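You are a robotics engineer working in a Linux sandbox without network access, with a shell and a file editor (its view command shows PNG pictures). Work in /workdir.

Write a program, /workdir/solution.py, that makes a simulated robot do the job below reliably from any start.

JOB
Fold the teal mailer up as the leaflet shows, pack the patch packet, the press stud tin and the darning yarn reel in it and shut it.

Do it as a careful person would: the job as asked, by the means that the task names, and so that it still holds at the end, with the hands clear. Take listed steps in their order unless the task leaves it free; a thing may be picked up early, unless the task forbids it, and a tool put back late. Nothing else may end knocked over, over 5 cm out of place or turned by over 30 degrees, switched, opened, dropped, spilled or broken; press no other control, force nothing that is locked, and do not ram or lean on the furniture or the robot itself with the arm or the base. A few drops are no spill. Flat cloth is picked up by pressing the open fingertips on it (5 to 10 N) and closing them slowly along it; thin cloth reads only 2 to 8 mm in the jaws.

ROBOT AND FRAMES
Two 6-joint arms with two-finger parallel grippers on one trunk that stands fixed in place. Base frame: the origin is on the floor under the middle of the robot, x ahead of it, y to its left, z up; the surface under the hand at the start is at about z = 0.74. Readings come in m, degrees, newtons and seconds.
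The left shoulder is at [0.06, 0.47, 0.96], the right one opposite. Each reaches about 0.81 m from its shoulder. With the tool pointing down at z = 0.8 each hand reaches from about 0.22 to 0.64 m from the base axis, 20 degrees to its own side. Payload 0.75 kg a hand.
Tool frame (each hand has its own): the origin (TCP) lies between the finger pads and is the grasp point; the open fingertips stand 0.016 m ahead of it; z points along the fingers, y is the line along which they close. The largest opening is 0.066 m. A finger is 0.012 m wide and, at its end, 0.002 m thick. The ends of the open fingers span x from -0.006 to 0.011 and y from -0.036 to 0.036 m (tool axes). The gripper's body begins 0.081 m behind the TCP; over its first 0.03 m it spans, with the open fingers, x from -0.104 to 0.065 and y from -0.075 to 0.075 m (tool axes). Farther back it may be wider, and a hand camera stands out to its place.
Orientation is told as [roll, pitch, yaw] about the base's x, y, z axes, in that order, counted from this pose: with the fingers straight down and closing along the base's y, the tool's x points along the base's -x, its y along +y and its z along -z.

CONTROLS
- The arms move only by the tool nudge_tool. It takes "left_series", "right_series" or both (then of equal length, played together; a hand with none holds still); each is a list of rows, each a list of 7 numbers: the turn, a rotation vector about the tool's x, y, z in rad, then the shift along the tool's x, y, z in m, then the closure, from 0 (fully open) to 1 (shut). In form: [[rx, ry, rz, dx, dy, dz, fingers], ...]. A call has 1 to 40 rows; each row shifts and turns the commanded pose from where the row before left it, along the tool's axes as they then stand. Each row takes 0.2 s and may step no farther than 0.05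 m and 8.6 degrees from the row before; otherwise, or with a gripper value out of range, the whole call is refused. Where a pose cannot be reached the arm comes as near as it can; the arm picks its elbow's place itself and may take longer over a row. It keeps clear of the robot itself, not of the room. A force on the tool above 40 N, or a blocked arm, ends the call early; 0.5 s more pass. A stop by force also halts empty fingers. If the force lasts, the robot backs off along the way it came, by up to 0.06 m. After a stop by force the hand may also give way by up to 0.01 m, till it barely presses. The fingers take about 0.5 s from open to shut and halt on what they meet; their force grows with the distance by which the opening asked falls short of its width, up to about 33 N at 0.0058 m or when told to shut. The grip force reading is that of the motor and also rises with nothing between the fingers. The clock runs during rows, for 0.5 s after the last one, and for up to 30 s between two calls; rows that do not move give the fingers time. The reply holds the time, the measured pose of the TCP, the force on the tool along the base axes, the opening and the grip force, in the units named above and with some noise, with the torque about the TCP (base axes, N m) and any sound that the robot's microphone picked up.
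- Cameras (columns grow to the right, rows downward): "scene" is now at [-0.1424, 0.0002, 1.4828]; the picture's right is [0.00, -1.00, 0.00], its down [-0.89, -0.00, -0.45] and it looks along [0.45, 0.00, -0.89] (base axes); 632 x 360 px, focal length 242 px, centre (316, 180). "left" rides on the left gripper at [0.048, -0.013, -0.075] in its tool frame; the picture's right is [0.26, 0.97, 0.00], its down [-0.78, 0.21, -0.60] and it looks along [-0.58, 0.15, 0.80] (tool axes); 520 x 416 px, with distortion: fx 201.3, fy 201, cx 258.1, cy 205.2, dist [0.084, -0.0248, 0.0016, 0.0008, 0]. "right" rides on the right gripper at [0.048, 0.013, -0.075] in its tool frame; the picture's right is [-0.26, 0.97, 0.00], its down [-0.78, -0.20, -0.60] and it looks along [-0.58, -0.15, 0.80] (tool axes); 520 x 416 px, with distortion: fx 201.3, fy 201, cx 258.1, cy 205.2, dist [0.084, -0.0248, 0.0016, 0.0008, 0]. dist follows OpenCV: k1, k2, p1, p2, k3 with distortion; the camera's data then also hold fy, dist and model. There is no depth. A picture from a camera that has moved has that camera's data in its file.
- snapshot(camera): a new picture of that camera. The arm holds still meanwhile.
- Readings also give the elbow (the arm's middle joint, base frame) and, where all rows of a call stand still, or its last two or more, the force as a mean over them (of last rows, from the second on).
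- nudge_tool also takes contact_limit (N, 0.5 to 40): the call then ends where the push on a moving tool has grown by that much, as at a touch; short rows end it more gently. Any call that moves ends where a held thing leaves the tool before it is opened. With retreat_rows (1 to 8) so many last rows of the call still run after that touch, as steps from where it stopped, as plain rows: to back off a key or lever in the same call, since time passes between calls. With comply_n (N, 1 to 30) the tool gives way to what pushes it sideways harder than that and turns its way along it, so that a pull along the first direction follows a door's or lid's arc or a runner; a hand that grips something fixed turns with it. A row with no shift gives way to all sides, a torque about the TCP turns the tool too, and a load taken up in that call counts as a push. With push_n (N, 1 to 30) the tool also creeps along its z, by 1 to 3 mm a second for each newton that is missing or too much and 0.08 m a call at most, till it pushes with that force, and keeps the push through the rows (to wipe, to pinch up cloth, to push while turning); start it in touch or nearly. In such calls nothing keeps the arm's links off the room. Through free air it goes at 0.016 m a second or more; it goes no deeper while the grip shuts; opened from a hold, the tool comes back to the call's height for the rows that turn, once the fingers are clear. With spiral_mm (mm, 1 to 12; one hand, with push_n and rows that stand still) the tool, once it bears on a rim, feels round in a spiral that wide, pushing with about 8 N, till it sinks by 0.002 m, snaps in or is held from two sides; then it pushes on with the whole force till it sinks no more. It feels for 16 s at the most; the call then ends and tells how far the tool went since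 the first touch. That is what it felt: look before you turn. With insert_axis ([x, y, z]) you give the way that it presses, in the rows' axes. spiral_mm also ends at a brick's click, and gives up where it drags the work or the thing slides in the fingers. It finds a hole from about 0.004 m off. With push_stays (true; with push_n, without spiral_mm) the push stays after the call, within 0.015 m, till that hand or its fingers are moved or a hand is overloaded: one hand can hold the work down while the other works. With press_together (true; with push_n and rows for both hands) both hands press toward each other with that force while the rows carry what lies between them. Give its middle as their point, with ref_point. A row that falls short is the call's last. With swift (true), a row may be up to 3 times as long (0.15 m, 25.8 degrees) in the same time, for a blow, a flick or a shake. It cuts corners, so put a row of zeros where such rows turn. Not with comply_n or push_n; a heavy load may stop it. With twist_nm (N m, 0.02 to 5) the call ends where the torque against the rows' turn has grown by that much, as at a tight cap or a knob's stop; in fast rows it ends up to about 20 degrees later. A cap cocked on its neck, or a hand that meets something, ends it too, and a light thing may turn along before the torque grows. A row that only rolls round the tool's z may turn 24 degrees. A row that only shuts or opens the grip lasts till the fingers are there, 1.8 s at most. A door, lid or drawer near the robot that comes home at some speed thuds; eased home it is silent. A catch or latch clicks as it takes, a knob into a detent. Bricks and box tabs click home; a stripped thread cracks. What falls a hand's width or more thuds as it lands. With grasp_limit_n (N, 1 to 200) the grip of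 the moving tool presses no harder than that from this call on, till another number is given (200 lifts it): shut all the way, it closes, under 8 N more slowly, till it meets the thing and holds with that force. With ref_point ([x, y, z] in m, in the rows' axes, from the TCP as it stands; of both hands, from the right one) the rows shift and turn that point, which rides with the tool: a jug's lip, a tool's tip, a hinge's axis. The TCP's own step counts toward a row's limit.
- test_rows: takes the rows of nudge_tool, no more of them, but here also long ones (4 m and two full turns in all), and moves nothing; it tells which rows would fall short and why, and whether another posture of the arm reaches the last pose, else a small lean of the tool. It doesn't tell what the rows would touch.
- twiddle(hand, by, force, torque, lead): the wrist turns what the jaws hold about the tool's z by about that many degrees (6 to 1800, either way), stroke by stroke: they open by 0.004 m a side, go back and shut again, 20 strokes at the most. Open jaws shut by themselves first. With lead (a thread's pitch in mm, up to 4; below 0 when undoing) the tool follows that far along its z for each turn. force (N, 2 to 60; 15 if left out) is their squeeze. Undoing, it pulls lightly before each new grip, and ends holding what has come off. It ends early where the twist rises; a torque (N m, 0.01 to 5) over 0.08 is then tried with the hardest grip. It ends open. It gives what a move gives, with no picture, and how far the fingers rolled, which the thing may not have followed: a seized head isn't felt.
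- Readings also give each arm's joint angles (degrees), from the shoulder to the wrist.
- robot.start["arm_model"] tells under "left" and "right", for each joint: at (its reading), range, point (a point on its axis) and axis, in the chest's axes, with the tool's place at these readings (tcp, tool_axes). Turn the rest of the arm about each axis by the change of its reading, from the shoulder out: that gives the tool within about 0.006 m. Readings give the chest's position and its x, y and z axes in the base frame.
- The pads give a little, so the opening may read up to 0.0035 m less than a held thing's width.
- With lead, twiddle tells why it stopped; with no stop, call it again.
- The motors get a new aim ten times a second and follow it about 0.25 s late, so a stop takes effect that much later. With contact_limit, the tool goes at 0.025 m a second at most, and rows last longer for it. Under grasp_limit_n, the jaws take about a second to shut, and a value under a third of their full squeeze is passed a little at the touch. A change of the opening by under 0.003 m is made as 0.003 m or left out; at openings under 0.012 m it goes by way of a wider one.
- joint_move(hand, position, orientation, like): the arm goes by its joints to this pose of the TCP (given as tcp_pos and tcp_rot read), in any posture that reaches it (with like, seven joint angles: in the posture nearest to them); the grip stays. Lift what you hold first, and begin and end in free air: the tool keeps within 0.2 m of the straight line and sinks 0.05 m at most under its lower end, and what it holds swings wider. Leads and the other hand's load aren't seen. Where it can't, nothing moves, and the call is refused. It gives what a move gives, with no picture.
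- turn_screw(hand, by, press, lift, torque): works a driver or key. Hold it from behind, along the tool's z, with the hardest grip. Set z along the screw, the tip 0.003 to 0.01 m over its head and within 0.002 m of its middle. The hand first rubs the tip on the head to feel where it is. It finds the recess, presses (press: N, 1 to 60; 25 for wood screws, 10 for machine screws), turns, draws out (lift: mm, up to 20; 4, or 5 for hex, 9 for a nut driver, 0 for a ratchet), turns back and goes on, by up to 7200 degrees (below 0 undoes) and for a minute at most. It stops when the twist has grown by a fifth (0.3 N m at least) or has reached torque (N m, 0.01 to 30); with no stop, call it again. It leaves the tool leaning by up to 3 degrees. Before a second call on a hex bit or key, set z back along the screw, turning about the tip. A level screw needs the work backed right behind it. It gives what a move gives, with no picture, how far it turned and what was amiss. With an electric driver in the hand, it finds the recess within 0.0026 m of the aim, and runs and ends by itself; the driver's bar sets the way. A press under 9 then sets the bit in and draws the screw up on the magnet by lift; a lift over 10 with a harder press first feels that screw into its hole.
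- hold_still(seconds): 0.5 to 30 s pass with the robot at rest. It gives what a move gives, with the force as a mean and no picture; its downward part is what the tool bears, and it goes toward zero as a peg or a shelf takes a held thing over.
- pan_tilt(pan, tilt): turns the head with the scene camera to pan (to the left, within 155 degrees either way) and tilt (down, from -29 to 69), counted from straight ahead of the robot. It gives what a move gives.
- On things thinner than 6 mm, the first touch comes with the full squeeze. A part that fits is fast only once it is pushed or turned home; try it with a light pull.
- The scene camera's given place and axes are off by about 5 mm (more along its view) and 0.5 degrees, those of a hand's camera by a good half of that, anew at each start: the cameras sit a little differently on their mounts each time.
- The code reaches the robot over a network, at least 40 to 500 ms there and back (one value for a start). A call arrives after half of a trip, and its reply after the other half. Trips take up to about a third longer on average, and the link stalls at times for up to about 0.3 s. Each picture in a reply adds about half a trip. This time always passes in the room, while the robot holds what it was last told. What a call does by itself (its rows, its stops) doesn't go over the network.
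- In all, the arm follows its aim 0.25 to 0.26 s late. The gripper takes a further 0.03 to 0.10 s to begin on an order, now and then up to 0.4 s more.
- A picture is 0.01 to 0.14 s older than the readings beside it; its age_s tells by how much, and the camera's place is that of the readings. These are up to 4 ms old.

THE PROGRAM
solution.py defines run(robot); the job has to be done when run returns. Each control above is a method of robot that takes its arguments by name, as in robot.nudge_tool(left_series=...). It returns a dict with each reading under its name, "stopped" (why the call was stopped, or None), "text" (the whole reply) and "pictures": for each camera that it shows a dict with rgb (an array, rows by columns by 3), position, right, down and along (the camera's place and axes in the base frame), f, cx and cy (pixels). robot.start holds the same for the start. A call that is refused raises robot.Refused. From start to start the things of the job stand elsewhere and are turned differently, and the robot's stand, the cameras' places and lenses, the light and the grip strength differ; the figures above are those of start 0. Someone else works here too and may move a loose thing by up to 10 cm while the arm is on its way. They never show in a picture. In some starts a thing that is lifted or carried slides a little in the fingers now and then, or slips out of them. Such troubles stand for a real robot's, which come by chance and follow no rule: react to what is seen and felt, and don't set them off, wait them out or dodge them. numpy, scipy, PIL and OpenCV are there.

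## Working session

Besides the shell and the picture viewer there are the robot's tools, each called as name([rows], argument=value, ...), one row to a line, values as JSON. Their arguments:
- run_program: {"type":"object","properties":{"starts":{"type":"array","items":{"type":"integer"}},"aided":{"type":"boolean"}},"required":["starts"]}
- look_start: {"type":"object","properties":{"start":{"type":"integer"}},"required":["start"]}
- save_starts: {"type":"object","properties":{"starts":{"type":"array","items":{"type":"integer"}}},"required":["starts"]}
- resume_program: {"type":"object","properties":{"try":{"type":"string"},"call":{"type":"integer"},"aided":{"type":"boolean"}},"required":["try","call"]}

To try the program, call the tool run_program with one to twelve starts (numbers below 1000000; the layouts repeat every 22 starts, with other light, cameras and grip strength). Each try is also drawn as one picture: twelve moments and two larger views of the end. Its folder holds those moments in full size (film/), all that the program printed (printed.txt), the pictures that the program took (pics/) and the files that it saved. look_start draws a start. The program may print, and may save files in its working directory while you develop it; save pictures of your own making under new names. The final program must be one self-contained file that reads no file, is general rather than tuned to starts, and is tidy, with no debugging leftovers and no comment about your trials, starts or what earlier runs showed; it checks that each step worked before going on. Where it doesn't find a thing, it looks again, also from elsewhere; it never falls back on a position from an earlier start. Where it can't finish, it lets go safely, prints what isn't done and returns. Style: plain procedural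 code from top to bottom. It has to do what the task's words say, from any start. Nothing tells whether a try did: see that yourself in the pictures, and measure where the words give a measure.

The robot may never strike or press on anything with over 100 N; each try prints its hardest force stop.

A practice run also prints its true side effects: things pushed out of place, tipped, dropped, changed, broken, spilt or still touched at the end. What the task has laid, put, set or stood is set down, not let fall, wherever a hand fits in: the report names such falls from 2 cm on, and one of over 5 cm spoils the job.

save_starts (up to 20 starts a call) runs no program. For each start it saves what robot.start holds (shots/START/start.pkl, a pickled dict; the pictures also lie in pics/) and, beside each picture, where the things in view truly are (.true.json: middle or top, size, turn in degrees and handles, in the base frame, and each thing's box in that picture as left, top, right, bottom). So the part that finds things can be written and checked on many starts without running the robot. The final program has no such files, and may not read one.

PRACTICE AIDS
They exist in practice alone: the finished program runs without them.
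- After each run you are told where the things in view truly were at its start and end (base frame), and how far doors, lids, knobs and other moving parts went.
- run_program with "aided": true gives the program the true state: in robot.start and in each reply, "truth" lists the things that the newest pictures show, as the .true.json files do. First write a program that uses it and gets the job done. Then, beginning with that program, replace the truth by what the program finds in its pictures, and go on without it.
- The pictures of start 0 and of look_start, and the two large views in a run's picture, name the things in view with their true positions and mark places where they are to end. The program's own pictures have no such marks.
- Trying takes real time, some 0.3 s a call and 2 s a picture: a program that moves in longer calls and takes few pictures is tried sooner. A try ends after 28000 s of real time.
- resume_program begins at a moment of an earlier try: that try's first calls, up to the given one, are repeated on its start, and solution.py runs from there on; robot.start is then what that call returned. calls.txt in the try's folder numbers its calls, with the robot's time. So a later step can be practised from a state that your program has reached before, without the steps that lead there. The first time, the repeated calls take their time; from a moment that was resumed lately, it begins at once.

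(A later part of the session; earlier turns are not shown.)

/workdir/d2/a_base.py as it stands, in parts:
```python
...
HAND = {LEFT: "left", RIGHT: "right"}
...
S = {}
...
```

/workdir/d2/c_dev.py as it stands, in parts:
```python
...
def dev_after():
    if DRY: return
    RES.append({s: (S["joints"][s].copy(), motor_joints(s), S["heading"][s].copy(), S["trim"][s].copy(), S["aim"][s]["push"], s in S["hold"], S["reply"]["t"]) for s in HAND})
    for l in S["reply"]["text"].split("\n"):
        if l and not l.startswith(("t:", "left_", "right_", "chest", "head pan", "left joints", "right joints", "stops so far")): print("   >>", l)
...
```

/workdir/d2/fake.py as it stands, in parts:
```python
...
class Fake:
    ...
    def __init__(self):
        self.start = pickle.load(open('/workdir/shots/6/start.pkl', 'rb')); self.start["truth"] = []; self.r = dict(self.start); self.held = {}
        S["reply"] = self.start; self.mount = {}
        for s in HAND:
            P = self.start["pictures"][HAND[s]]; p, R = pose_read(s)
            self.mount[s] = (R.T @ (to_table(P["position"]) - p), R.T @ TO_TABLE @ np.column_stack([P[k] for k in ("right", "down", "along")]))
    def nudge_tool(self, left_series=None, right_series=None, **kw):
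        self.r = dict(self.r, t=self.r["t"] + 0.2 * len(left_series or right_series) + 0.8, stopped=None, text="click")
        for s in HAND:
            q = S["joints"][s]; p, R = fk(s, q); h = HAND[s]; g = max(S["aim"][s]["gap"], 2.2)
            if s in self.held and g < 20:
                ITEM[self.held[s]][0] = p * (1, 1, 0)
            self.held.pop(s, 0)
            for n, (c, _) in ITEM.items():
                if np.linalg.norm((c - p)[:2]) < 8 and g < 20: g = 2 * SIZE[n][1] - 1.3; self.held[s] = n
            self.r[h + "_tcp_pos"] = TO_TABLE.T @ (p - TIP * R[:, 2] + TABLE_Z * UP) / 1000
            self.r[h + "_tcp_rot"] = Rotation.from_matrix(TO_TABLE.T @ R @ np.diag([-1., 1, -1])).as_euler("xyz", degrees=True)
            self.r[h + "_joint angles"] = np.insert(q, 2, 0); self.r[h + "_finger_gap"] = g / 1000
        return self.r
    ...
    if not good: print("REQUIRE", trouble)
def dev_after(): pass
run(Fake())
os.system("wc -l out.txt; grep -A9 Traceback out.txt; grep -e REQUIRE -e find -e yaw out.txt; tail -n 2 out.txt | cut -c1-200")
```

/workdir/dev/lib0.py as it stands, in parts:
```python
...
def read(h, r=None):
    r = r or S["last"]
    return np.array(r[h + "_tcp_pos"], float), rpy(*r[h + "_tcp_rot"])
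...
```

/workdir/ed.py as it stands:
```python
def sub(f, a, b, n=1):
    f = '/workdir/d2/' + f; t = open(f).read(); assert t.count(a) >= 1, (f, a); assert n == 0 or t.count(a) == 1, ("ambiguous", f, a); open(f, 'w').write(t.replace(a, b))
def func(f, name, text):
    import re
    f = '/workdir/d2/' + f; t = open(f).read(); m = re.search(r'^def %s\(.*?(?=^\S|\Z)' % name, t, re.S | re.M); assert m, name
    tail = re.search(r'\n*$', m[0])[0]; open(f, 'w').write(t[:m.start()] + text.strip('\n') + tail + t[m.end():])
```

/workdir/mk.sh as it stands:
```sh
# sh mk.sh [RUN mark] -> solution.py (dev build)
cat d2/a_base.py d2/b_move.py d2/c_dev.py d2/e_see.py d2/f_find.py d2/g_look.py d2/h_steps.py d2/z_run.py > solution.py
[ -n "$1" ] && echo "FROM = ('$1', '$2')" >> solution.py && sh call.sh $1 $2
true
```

run_program(starts=[6,13,4], aided=true)

```text
start 6: the program ran to its end; ended at 1 s after 1 calls; force stops 0; side effects: none; picture: runs/042_start6/film.png
truly, at the start (base frame, m): teal mailer middle [0.371, -0.022, 0.741], turned -92.0 degrees; patch packet middle [0.523, 0.274, 0.749], turned 18.0 degrees; teal mailer inside top [0.375, -0.022, 0.743], turned -92.0 degrees; press stud tin middle [0.378, -0.311, 0.75], turned -125.0 degrees; darning yarn reel middle [0.505, -0.221, 0.755], turned -123.0 degrees; teal mailer right front ear middle [0.286, -0.133, 0.741], turned to -0.0 degrees (shut 90.0, open 0.0); teal mailer right outer wall middle [0.367, -0.144, 0.741], turned to -0.0 degrees (shut 90.0, open 0.0); teal mailer right wall top middle [0.367, -0.176, 0.741], turned to 0.0 degrees (shut 90.0, open 0.0); teal mailer right inner wall middle [0.366, -0.208, 0.741], turned to 0.0 degrees (shut 90.0, open 0.0); teal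 mailer left outer wall middle [0.375, 0.101, 0.741], turned to -0.0 degrees (shut 90.0, open 0.0); teal mailer left front ear middle [0.293, 0.094, 0.741], turned to -0.0 degrees (shut 90.0, open 0.0); teal mailer left wall top middle [0.376, 0.133, 0.741], turned to 0.0 degrees (shut 90.0, open 0.0); teal mailer right back ear middle [0.449, -0.138, 0.741], turned to 0.0 degrees (shut 90.0, open 0.0); teal mailer front wall middle [0.288, -0.019, 0.741], turned to 0.0 degrees (shut 90.0, open 0.0); teal mailer left inner wall middle [0.377, 0.165, 0.741], turned to 0.0 degrees (shut 90.0, open 0.0); teal mailer left back ear middle [0.456, 0.09, 0.741], turned to 0.0 degrees (shut 90.0, open 0.0)
truly, at the end (base frame, m): teal mailer middle [0.371, -0.022, 0.741], turned -92.0 degrees; patch packet middle [0.523, 0.274, 0.749], turned 18.0 degrees; teal mailer inside top [0.375, -0.022, 0.743], turned -92.0 degrees; press stud tin middle [0.378, -0.311, 0.75], turned -125.0 degrees; darning yarn reel middle [0.505, -0.221, 0.755], turned -123.0 degrees; teal mailer right front ear middle [0.286, -0.133, 0.741], turned to -0.0 degrees (shut 90.0, open 0.0); teal mailer right outer wall middle [0.367, -0.144, 0.741], turned to -0.0 degrees (shut 90.0, open 0.0); teal mailer right wall top middle [0.367, -0.176, 0.741], turned to 0.0 degrees (shut 90.0, open 0.0); teal mailer right inner wall middle [0.366, -0.208, 0.741], turned to 0.0 degrees (shut 90.0, open 0.0); teal mailer left outer wall middle [0.375, 0.101, 0.741], turned to -0.0 degrees (shut 90.0, open 0.0); teal mailer left front ear middle [0.293, 0.094, 0.741], turned to -0.0 degrees (shut 90.0, open 0.0); teal mailer left wall top middle [0.376, 0.133, 0.741], turned to 0.0 degrees (shut 90.0, open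 0.0); teal mailer right back ear middle [0.449, -0.138, 0.741], turned to 0.0 degrees (shut 90.0, open 0.0); teal mailer front wall middle [0.288, -0.019, 0.741], turned to 0.0 degrees (shut 90.0, open 0.0); teal mailer left inner wall middle [0.377, 0.165, 0.741], turned to 0.0 degrees (shut 90.0, open 0.0); teal mailer left back ear middle [0.456, 0.09, 0.741], turned to 0.0 degrees (shut 90.0, open 0.0)
truly, parts that move: teal mailer right front ear turns from 90 (shut) to 0 (open) degrees: -0 at the start, -0 to -0 on the way, -0 at the end; teal mailer right outer wall turns from 90 (shut) to 0 (open) degrees: -0 at the start, -0 to -0 on the way, -0 at the end; teal mailer right wall top turns from 90 (shut) to 0 (open) degrees: 0 at the start, 0 to 0 on the way, 0 at the end; teal mailer right inner wall turns from 90 (shut) to 0 (open) degrees: 0 at the start, 0 to 0 on the way, 0 at the end; teal mailer left outer wall turns from 90 (shut) to 0 (open) degrees: -0 at the start, -0 to -0 on the way, -0 at the end; teal mailer left front ear turns from 90 (shut) to 0 (open) degrees: -0 at the start, -0 to -0 on the way, -0 at the end; teal mailer left wall top turns from 90 (shut) to 0 (open) degrees: 0 at the start, 0 to 0 on the way, 0 at the end; teal mailer right back ear turns from 90 (shut) to 0 (open) degrees: 0 at the start, 0 to 0 on the way, 0 at the end

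start 13: the program ran to its end; ended at 1 s after 1 calls; force stops 0; side effects: none; picture: runs/042_start13/film.png
truly, at the start (base frame, m): teal mailer middle [0.388, -0.088, 0.741], turned -116.0 degrees; patch packet middle [0.32, 0.172, 0.749], turned -24.0 degrees; teal mailer inside top [0.392, -0.09, 0.743], turned -116.0 degrees; press stud tin middle [0.386, -0.326, 0.75], turned -91.0 degrees; darning yarn reel middle [0.466, -0.327, 0.755], turned -108.0 degrees; teal mailer left front ear middle [0.365, 0.05, 0.741], turned to -0.0 degrees (shut 90.0, open 0.0); teal mailer front wall middle [0.314, -0.051, 0.741], turned to 0.0 degrees (shut 90.0, open 0.0); teal mailer right lid wing middle [0.491, -0.253, 0.741], turned to 0.0 degrees (shut 90.0, open 0.0); teal mailer right back ear middle [0.412, -0.226, 0.741], turned to 0.0 degrees (shut 90.0, open 0.0); teal mailer left outer wall middle [0.442, 0.022, 0.741], turned to -0.0 degrees (shut 90.0, open 0.0); teal mailer right inner wall middle [0.306, -0.255, 0.741], turned to 0.0 degrees (shut 90.0, open 0.0); teal mailer left wall top middle [0.456, 0.051, 0.741], turned to 0.0 degrees (shut 90.0, open 0.0); teal mailer right wall top middle [0.32, -0.227, 0.741], turned to 0.0 degrees (shut 90.0, open 0.0); teal mailer right front ear middle [0.265, -0.154, 0.741], turned to -0.0 degrees (shut 90.0, open 0.0); teal mailer left inner wall middle [0.47, 0.08, 0.741], turned to 0.0 degrees (shut 90.0, open 0.0); teal mailer right outer wall middle [0.334, -0.198, 0.741], turned to -0.0 degrees (shut 90.0, open 0.0)
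truly, at the end (base frame, m): teal mailer middle [0.388, -0.088, 0.741], turned -116.0 degrees; patch packet middle [0.32, 0.172, 0.749], turned -24.0 degrees; teal mailer inside top [0.392, -0.09, 0.743], turned -116.0 degrees; press stud tin middle [0.386, -0.326, 0.75], turned -91.0 degrees; darning yarn reel middle [0.466, -0.327, 0.755], turned -108.0 degrees; teal mailer left front ear middle [0.365, 0.05, 0.741], turned to -0.0 degrees (shut 90.0, open 0.0); teal mailer front wall middle [0.314, -0.051, 0.741], turned to 0.0 degrees (shut 90.0, open 0.0); teal mailer right lid wing middle [0.491, -0.253, 0.741], turned to 0.0 degrees (shut 90.0, open 0.0); teal mailer right back ear middle [0.412, -0.226, 0.741], turned to 0.0 degrees (shut 90.0, open 0.0); teal mailer left outer wall middle [0.442, 0.022, 0.741], turned to -0.0 degrees (shut 90.0, open 0.0); teal mailer right inner wall middle [0.306, -0.255, 0.741], turned to 0.0 degrees (shut 90.0, open 0.0); teal mailer left wall top middle [0.456, 0.051, 0.741], turned to 0.0 degrees (shut 90.0, open 0.0); teal mailer right wall top middle [0.32, -0.227, 0.741], turned to 0.0 degrees (shut 90.0, open 0.0); teal mailer right front ear middle [0.265, -0.154, 0.741], turned to -0.0 degrees (shut 90.0, open 0.0); teal mailer left inner wall middle [0.47, 0.08, 0.741], turned to 0.0 degrees (shut 90.0, open 0.0); teal mailer right outer wall middle [0.334, -0.198, 0.741], turned to -0.0 degrees (shut 90.0, open 0.0)
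truly, parts that move: teal mailer left front ear turns from 90 (shut) to 0 (open) degrees: -0 at the start, -0 to -0 on the way, -0 at the end; teal mailer front wall turns from 90 (shut) to 0 (open) degrees: 0 at the start, 0 to 0 on the way, 0 at the end; teal mailer right lid wing turns from 90 (shut) to 0 (open) degrees: 0 at the start, 0 to 0 on the way, 0 at the end; teal mailer right back ear turns from 90 (shut) to 0 (open) degrees: 0 at the start, 0 to 0 on the way, 0 at the end; teal mailer left outer wall turns from 90 (shut) to 0 (open) degrees: -0 at the start, -0 to -0 on the way, -0 at the end; teal mailer right inner wall turns from 90 (shut) to 0 (open) degrees: 0 at the start, 0 to 0 on the way, 0 at the end; teal mailer left wall top turns from 90 (shut) to 0 (open) degrees: 0 at the start, 0 to 0 on the way, 0 at the end; teal mailer right wall top turns from 90 (shut) to 0 (open) degrees: 0 at the start, 0 to 0 on the way, 0 at the end

start 4: the program ran to its end; ended at 1 s after 1 calls; force stops 0; side effects: none; picture: runs/042_start4/film.png
truly, at the start (base frame, m): teal mailer middle [0.355, -0.039, 0.741], turned -57.0 degrees; patch packet middle [0.396, 0.232, 0.749], turned -19.0 degrees; teal mailer inside top [0.359, -0.037, 0.743], turned -57.0 degrees; press stud tin middle [0.302, -0.26, 0.75], turned -53.0 degrees; darning yarn reel middle [0.446, -0.346, 0.755], turned -65.0 degrees; teal mailer right inner wall middle [0.457, -0.196, 0.741], turned to 0.0 degrees (shut 90.0, open 0.0); teal mailer right front ear middle [0.349, -0.179, 0.741], turned to -0.0 degrees (shut 90.0, open 0.0); teal mailer right wall top middle [0.44, -0.169, 0.741], turned to 0.0 degrees (shut 90.0, open 0.0); teal mailer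 right outer wall middle [0.422, -0.142, 0.741], turned to -0.0 degrees (shut 90.0, open 0.0); teal mailer left outer wall middle [0.289, 0.063, 0.741], turned to -0.0 degrees (shut 90.0, open 0.0); teal mailer left wall top middle [0.271, 0.09, 0.741], turned to 0.0 degrees (shut 90.0, open 0.0); teal mailer right back ear middle [0.486, -0.09, 0.741], turned to 0.0 degrees (shut 90.0, open 0.0); teal mailer left inner wall middle [0.254, 0.117, 0.741], turned to 0.0 degrees (shut 90.0, open 0.0); teal mailer left front ear middle [0.225, 0.011, 0.741], turned to -0.0 degrees (shut 90.0, open 0.0); teal mailer left back ear middle [0.362, 0.1, 0.741], turned to 0.0 degrees (shut 90.0, open 0.0); teal mailer front wall middle [0.286, -0.085, 0.741], turned to 0.0 degrees (shut 90.0, open 0.0)
truly, at the end (base frame, m): teal mailer middle [0.355, -0.039, 0.741], turned -57.0 degrees; patch packet middle [0.396, 0.232, 0.749], turned -19.0 degrees; teal mailer inside top [0.359, -0.037, 0.743], turned -57.0 degrees; press stud tin middle [0.302, -0.26, 0.75], turned -53.0 degrees; darning yarn reel middle [0.446, -0.346, 0.755], turned -65.0 degrees; teal mailer right inner wall middle [0.457, -0.196, 0.741], turned to 0.0 degrees (shut 90.0, open 0.0); teal mailer right front ear middle [0.349, -0.179, 0.741], turned to -0.0 degrees (shut 90.0, open 0.0); teal mailer right wall top middle [0.44, -0.169, 0.741], turned to 0.0 degrees (shut 90.0, open 0.0); teal mailer right outer wall middle [0.422, -0.142, 0.741], turned to -0.0 degrees (shut 90.0, open 0.0); teal mailer left outer wall middle [0.289, 0.063, 0.741], turned to -0.0 degrees (shut 90.0, open 0.0); teal mailer left wall top middle [0.271, 0.09, 0.741], turned to 0.0 degrees (shut 90.0, open 0.0); teal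 mailer right back ear middle [0.486, -0.09, 0.741], turned to 0.0 degrees (shut 90.0, open 0.0); teal mailer left inner wall middle [0.254, 0.117, 0.741], turned to 0.0 degrees (shut 90.0, open 0.0); teal mailer left front ear middle [0.225, 0.011, 0.741], turned to -0.0 degrees (shut 90.0, open 0.0); teal mailer left back ear middle [0.362, 0.1, 0.741], turned to 0.0 degrees (shut 90.0, open 0.0); teal mailer front wall middle [0.286, -0.085, 0.741], turned to 0.0 degrees (shut 90.0, open 0.0)
truly, parts that move: teal mailer right inner wall turns from 90 (shut) to 0 (open) degrees: 0 at the start, 0 to 0 on the way, 0 at the end; teal mailer right front ear turns from 90 (shut) to 0 (open) degrees: -0 at the start, -0 to -0 on the way, -0 at the end; teal mailer right wall top turns from 90 (shut) to 0 (open) degrees: 0 at the start, 0 to 0 on the way, 0 at the end; teal mailer right outer wall turns from 90 (shut) to 0 (open) degrees: -0 at the start, -0 to -0 on the way, -0 at the end; teal mailer left outer wall turns from 90 (shut) to 0 (open) degrees: -0 at the start, -0 to -0 on the way, -0 at the end; teal mailer left wall top turns from 90 (shut) to 0 (open) degrees: 0 at the start, 0 to 0 on the way, 0 at the end; teal mailer right back ear turns from 90 (shut) to 0 (open) degrees: 0 at the start, 0 to 0 on the way, 0 at the end; teal mailer left inner wall turns from 90 (shut) to 0 (open) degrees: 0 at the start, 0 to 0 on the way, 0 at the end
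```

```bash
cd /workdir && cat runs/042_start6/out.txt | tail -22; cat runs/042_start6/calls.txt | cut -c1-300
```

```text
Traceback (most recent call last):
  File "solution.py", line 1414, in run
    step()
    ~~~~^^
  File "solution.py", line 1375, in get_ready
    take_over(s)
    ~~~~~~~~~^^^
  File "solution.py", line 253, in take_over
    dev_after()
    ~~~~~~~~~^^
  File "solution.py", line 403, in dev_after
    RES.append({s: (S["joints"][s].copy(), motor_joints(s), S["heading"][s].copy(), S["trim"][s].copy(), S["aim"][s]["push"], s in S["hold"], S["reply"]["t"]) for s in HAND})
                    ~~~~~~~~~~~^^^
KeyError: 1

== MARK crash t 0.8
1 0.8 s joint_move
```

```bash
cd /workdir && python3 - <<'EOF'
exec(open('/workdir/ed.py').read())
sub('c_dev.py', 'S["reply"]["t"]) for s in HAND})', 'S["reply"]["t"]) for s in S["joints"]})')
sub('fake.py', 'def dev_after(): pass\n', '')
sub('fake.py', 'text="click")', 'text="t: click")')
sub('fake.py', 'self.r = dict(self.start); self.held', 'self.r = dict(self.start, text=""); self.held')
EOF
sh mk.sh; python3 d2/fake.py | tail -3
```

```text
   . darning yarn reel gap 32.7 yaw -15.0
#83 press_lid t427 p [  1.7 325.7   0.7] r [ 0.5 -1.6  5.4] front=78 back=89 lid=90 tuck=90 Lwing=90 Rwing=90 ERR [-0.9  0.5 -0.6] [-0.5  1.4  0.9]  n 166
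== MARK shut t 427.20000000000084
```

run_program(starts=[6,13,4], aided=true)

```text
start 6: the program ran to its end; ended at 259 s after 172 calls; force stops 0; side effects: mk box front is still touched; mk box right inner is still touched; picture: runs/043_start6/film.png
truly, at the start (base frame, m): teal mailer middle [0.371, -0.022, 0.741], turned -92.0 degrees; patch packet middle [0.523, 0.274, 0.749], turned 18.0 degrees; teal mailer inside top [0.375, -0.022, 0.743], turned -92.0 degrees; press stud tin middle [0.378, -0.311, 0.75], turned -125.0 degrees; darning yarn reel middle [0.505, -0.221, 0.755], turned -123.0 degrees; teal mailer right front ear middle [0.286, -0.133, 0.741], turned to -0.0 degrees (shut 90.0, open 0.0); teal mailer right outer wall middle [0.367, -0.144, 0.741], turned to -0.0 degrees (shut 90.0, open 0.0); teal mailer right wall top middle [0.367, -0.176, 0.741], turned to 0.0 degrees (shut 90.0, open 0.0); teal mailer right inner wall middle [0.366, -0.208, 0.741], turned to 0.0 degrees (shut 90.0, open 0.0); teal mailer left outer wall middle [0.375, 0.101, 0.741], turned to -0.0 degrees (shut 90.0, open 0.0); teal mailer left front ear middle [0.293, 0.094, 0.741], turned to -0.0 degrees (shut 90.0, open 0.0); teal mailer left wall top middle [0.376, 0.133, 0.741], turned to 0.0 degrees (shut 90.0, open 0.0); teal mailer right back ear middle [0.449, -0.138, 0.741], turned to 0.0 degrees (shut 90.0, open 0.0); teal mailer front wall middle [0.288, -0.019, 0.741], turned to 0.0 degrees (shut 90.0, open 0.0); teal mailer left inner wall middle [0.377, 0.165, 0.741], turned to 0.0 degrees (shut 90.0, open 0.0); teal mailer left back ear middle [0.456, 0.09, 0.741], turned to 0.0 degrees (shut 90.0, open 0.0)
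truly, at the end (base frame, m): teal mailer middle [0.38, -0.004, 0.742], turned -91.0 degrees; patch packet middle [0.523, 0.274, 0.749], turned 18.0 degrees; teal mailer inside top [0.384, -0.004, 0.743], turned -91.0 degrees; press stud tin middle [0.378, -0.311, 0.75], turned -125.0 degrees; teal mailer front wall middle [0.325, -0.004, 0.771], turned to 88.5 degrees (shut 90.0, open 0.0); teal mailer right inner wall middle [0.379, -0.109, 0.808], turned to 68.6 degrees (shut 90.0, open 0.0); teal mailer left front ear middle [0.35, 0.084, 0.77], turned to 95.0 degrees (shut 90.0, open 0.0); teal mailer right wall top middle [0.378, -0.134, 0.791], turned to 31.2 degrees (shut 90.0, open 0.0); teal mailer right front ear middle [0.348, -0.093, 0.77], turned to 92.9 degrees (shut 90.0, open 0.0); teal mailer right outer wall middle [0.378, -0.116, 0.765], turned to 51.8 degrees (shut 90.0, open 0.0); teal mailer right lid wing middle [0.462, -0.108, 0.849], turned to 0.4 degrees (shut 90.0, open 0.0); teal mailer left back ear middle [0.42, 0.083, 0.775], turned to 94.8 degrees (shut 90.0, open 0.0); teal mailer left outer wall middle [0.381, 0.118, 0.742], turned to 0.7 degrees (shut 90.0, open 0.0); teal mailer back wall middle [0.442, -0.005, 0.77], turned to 73.9 degrees (shut 90.0, open 0.0); teal mailer lid middle [0.463, -0.005, 0.848], turned to 1.4 degrees (shut 90.0, open 0.0); teal mailer left wall top middle [0.382, 0.15, 0.742], turned to 0.0 degrees (shut 90.0, open 0.0)
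truly, parts that move: teal mailer right front ear turns from 90 (shut) to 0 (open) degrees: -0 at the start, -1.2 to 166.7 on the way, 92.9 at the end; teal mailer right outer wall turns from 90 (shut) to 0 (open) degrees: -0 at the start, -0.8 to 89.6 on the way, 51.8 at the end; teal mailer right wall top turns from 90 (shut) to 0 (open) degrees: 0 at the start, 0 to 44.9 on the way, 31.2 at the end; teal mailer right inner wall turns from 90 (shut) to 0 (open) degrees: 0 at the start, 0 to 114.1 on the way, 68.6 at the end; teal mailer left outer wall turns from 90 (shut) to 0 (open) degrees: -0 at the start, -0.8 to 12.1 on the way, 0.7 at the end; teal mailer left front ear turns from 90 (shut) to 0 (open) degrees: -0 at the start, -0 to 166.2 on the way, 95 at the end; teal mailer left wall top turns from 90 (shut) to 0 (open) degrees: 0 at the start, 0 to 0.1 on the way, 0 at the end; teal mailer right back ear turns from 90 (shut) to 0 (open) degrees: 0 at the start, -21.2 to 111 on the way, 74.5 at the end

start 13: the program ran to its end; ended at 496 s after 272 calls; force stops 0; side effects: none; picture: runs/043_start13/film.png
truly, at the start (base frame, m): teal mailer middle [0.388, -0.088, 0.741], turned -116.0 degrees; patch packet middle [0.32, 0.172, 0.749], turned -24.0 degrees; teal mailer inside top [0.392, -0.09, 0.743], turned -116.0 degrees; press stud tin middle [0.386, -0.326, 0.75], turned -91.0 degrees; darning yarn reel middle [0.466, -0.327, 0.755], turned -108.0 degrees; teal mailer left front ear middle [0.365, 0.05, 0.741], turned to -0.0 degrees (shut 90.0, open 0.0); teal mailer front wall middle [0.314, -0.051, 0.741], turned to 0.0 degrees (shut 90.0, open 0.0); teal mailer right lid wing middle [0.491, -0.253, 0.741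], turned to 0.0 degrees (shut 90.0, open 0.0); teal mailer right back ear middle [0.412, -0.226, 0.741], turned to 0.0 degrees (shut 90.0, open 0.0); teal mailer left outer wall middle [0.442, 0.022, 0.741], turned to -0.0 degrees (shut 90.0, open 0.0); teal mailer right inner wall middle [0.306, -0.255, 0.741], turned to 0.0 degrees (shut 90.0, open 0.0); teal mailer left wall top middle [0.456, 0.051, 0.741], turned to 0.0 degrees (shut 90.0, open 0.0); teal mailer right wall top middle [0.32, -0.227, 0.741], turned to 0.0 degrees (shut 90.0, open 0.0); teal mailer right front ear middle [0.265, -0.154, 0.741], turned to -0.0 degrees (shut 90.0, open 0.0); teal mailer left inner wall middle [0.47, 0.08, 0.741], turned to 0.0 degrees (shut 90.0, open 0.0); teal mailer right outer wall middle [0.334, -0.198, 0.741], turned to -0.0 degrees (shut 90.0, open 0.0)
truly, at the end (base frame, m): teal mailer middle [0.372, -0.007, 0.741], turned -90.0 degrees; patch packet middle [0.385, 0.031, 0.752], turned -179.0 degrees; teal mailer inside top [0.376, -0.007, 0.743], turned -90.0 degrees; press stud tin middle [0.392, -0.042, 0.753], turned -48.0 degrees; darning yarn reel middle [0.466, -0.327, 0.755], turned -108.0 degrees; teal mailer left lid wing middle [0.427, 0.096, 0.853], turned to 0.5 degrees (shut 90.0, open 0.0); teal mailer left wall top middle [0.372, 0.083, 0.8], turned to 87.1 degrees (shut 90.0, open 0.0); teal mailer left outer wall middle [0.372, 0.086, 0.771], turned to 89.5 degrees (shut 90.0, open 0.0); teal mailer left inner wall middle [0.372, 0.079, 0.771], turned to 92.2 degrees (shut 90.0, open 0.0); teal mailer right lid wing middle [0.425, -0.111, 0.853], turned to 1.4 degrees (shut 90.0, open 0.0); teal mailer right wall top middle [0.371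, -0.097, 0.799], turned to 91.7 degrees (shut 90.0, open 0.0); teal mailer tuck flap middle [0.425, -0.008, 0.93], turned to -0.0 degrees (shut 90.0, open 0.0); teal mailer lid middle [0.426, -0.008, 0.852], turned to 1.2 degrees (shut 90.0, open 0.0); teal mailer right outer wall middle [0.371, -0.101, 0.771], turned to 89.5 degrees (shut 90.0, open 0.0); teal mailer right front ear middle [0.34, -0.097, 0.769], turned to 89.5 degrees (shut 90.0, open 0.0); teal mailer right inner wall middle [0.371, -0.094, 0.771], turned to 87.6 degrees (shut 90.0, open 0.0)
truly, parts that move: teal mailer left front ear turns from 90 (shut) to 0 (open) degrees: -0 at the start, -0 to 165.8 on the way, 89.5 at the end; teal mailer front wall turns from 90 (shut) to 0 (open) degrees: 0 at the start, -3.5 to 90.6 on the way, 89.3 at the end; teal mailer right lid wing turns from 90 (shut) to 0 (open) degrees: 0 at the start, 0 to 1.5 on the way, 1.4 at the end; teal mailer right back ear turns from 90 (shut) to 0 (open) degrees: 0 at the start, -18.7 to 165.2 on the way, 89.5 at the end; teal mailer left outer wall turns from 90 (shut) to 0 (open) degrees: -0 at the start, -0.8 to 90.3 on the way, 89.5 at the end; teal mailer right inner wall turns from 90 (shut) to 0 (open) degrees: 0 at the start, 0 to 110.3 on the way, 87.6 at the end; teal mailer left wall top turns from 90 (shut) to 0 (open) degrees: 0 at the start, -0.1 to 98.7 on the way, 87.1 at the end; teal mailer right wall top turns from 90 (shut) to 0 (open) degrees: 0 at the start, 0 to 91.7 on the way, 91.7 at the end

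start 4: the program ran to its end; ended at 126 s after 77 calls; force stops 1, the hardest at 40 N; side effects: none; picture: runs/043_start4/film.png
truly, at the start (base frame, m): teal mailer middle [0.355, -0.039, 0.741], turned -57.0 degrees; patch packet middle [0.396, 0.232, 0.749], turned -19.0 degrees; teal mailer inside top [0.359, -0.037, 0.743], turned -57.0 degrees; press stud tin middle [0.302, -0.26, 0.75], turned -53.0 degrees; darning yarn reel middle [0.446, -0.346, 0.755], turned -65.0 degrees; teal mailer right inner wall middle [0.457, -0.196, 0.741], turned to 0.0 degrees (shut 90.0, open 0.0); teal mailer right front ear middle [0.349, -0.179, 0.741], turned to -0.0 degrees (shut 90.0, open 0.0); teal mailer right wall top middle [0.44, -0.169, 0.741], turned to 0.0 degrees (shut 90.0, open 0.0); teal mailer right outer wall middle [0.422, -0.142, 0.741], turned to -0.0 degrees (shut 90.0, open 0.0); teal mailer left outer wall middle [0.289, 0.063, 0.741], turned to -0.0 degrees (shut 90.0, open 0.0); teal mailer left wall top middle [0.271, 0.09, 0.741], turned to 0.0 degrees (shut 90.0, open 0.0); teal mailer right back ear middle [0.486, -0.09, 0.741], turned to 0.0 degrees (shut 90.0, open 0.0); teal mailer left inner wall middle [0.254, 0.117, 0.741], turned to 0.0 degrees (shut 90.0, open 0.0); teal mailer left front ear middle [0.225, 0.011, 0.741], turned to -0.0 degrees (shut 90.0, open 0.0); teal mailer left back ear middle [0.362, 0.1, 0.741], turned to 0.0 degrees (shut 90.0, open 0.0); teal mailer front wall middle [0.286, -0.085, 0.741], turned to 0.0 degrees (shut 90.0, open 0.0)
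truly, at the end (base frame, m): teal mailer middle [0.355, -0.039, 0.741], turned -57.0 degrees; patch packet middle [0.389, 0.32, 0.749], turned -19.0 degrees; teal mailer inside top [0.359, -0.037, 0.743], turned -57.0 degrees; press stud tin middle [0.303, -0.305, 0.75], turned -54.0 degrees; darning yarn reel middle [0.446, -0.346, 0.755], turned -65.0 degrees; teal mailer left back ear middle [0.362, 0.1, 0.741], turned to 0.0 degrees (shut 90.0, open 0.0); teal mailer right back ear middle [0.486, -0.09, 0.741], turned to 0.0 degrees (shut 90.0, open 0.0); teal mailer left lid wing middle [0.438, 0.137, 0.741], turned to 0.0 degrees (shut 90.0, open 0.0); teal mailer right wall top middle [0.44, -0.169, 0.741], turned to 0.0 degrees (shut 90.0, open 0.0); teal mailer right inner wall middle [0.457, -0.196, 0.741], turned to 0.0 degrees (shut 90.0, open 0.0); teal mailer right outer wall middle [0.422, -0.142, 0.741], turned to -0.0 degrees (shut 90.0, open 0.0); teal mailer right lid wing middle [0.55, -0.036, 0.741], turned to 0.0 degrees (shut 90.0, open 0.0); teal mailer left outer wall middle [0.289, 0.063, 0.741], turned to -0.0 degrees (shut 90.0, open 0.0); teal mailer left wall top middle [0.271, 0.09, 0.741], turned to 0.0 degrees (shut 90.0, open 0.0); teal mailer back wall middle [0.425, 0.006, 0.741], turned to -0.0 degrees (shut 90.0, open 0.0); teal mailer lid middle [0.493, 0.05, 0.741], turned to -0.0 degrees (shut 90.0, open 0.0)
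truly, parts that move: teal mailer right inner wall turns from 90 (shut) to 0 (open) degrees: 0 at the start, 0 to 0 on the way, 0 at the end; teal mailer right front ear turns from 90 (shut) to 0 (open) degrees: -0 at the start, -0 to -0 on the way, -0 at the end; teal mailer right wall top turns from 90 (shut) to 0 (open) degrees: 0 at the start, 0 to 0 on the way, 0 at the end; teal mailer right outer wall turns from 90 (shut) to 0 (open) degrees: -0 at the start, -0 to -0 on the way, -0 at the end; teal mailer left outer wall turns from 90 (shut) to 0 (open) degrees: -0 at the start, -0 to -0 on the way, -0 at the end; teal mailer left wall top turns from 90 (shut) to 0 (open) degrees: 0 at the start, 0 to 0 on the way, 0 at the end; teal mailer right back ear turns from 90 (shut) to 0 (open) degrees: 0 at the start, 0 to 0 on the way, 0 at the end; teal mailer left inner wall turns from 90 (shut) to 0 (open) degrees: 0 at the start, 0 to 0 on the way, 0 at the end
```

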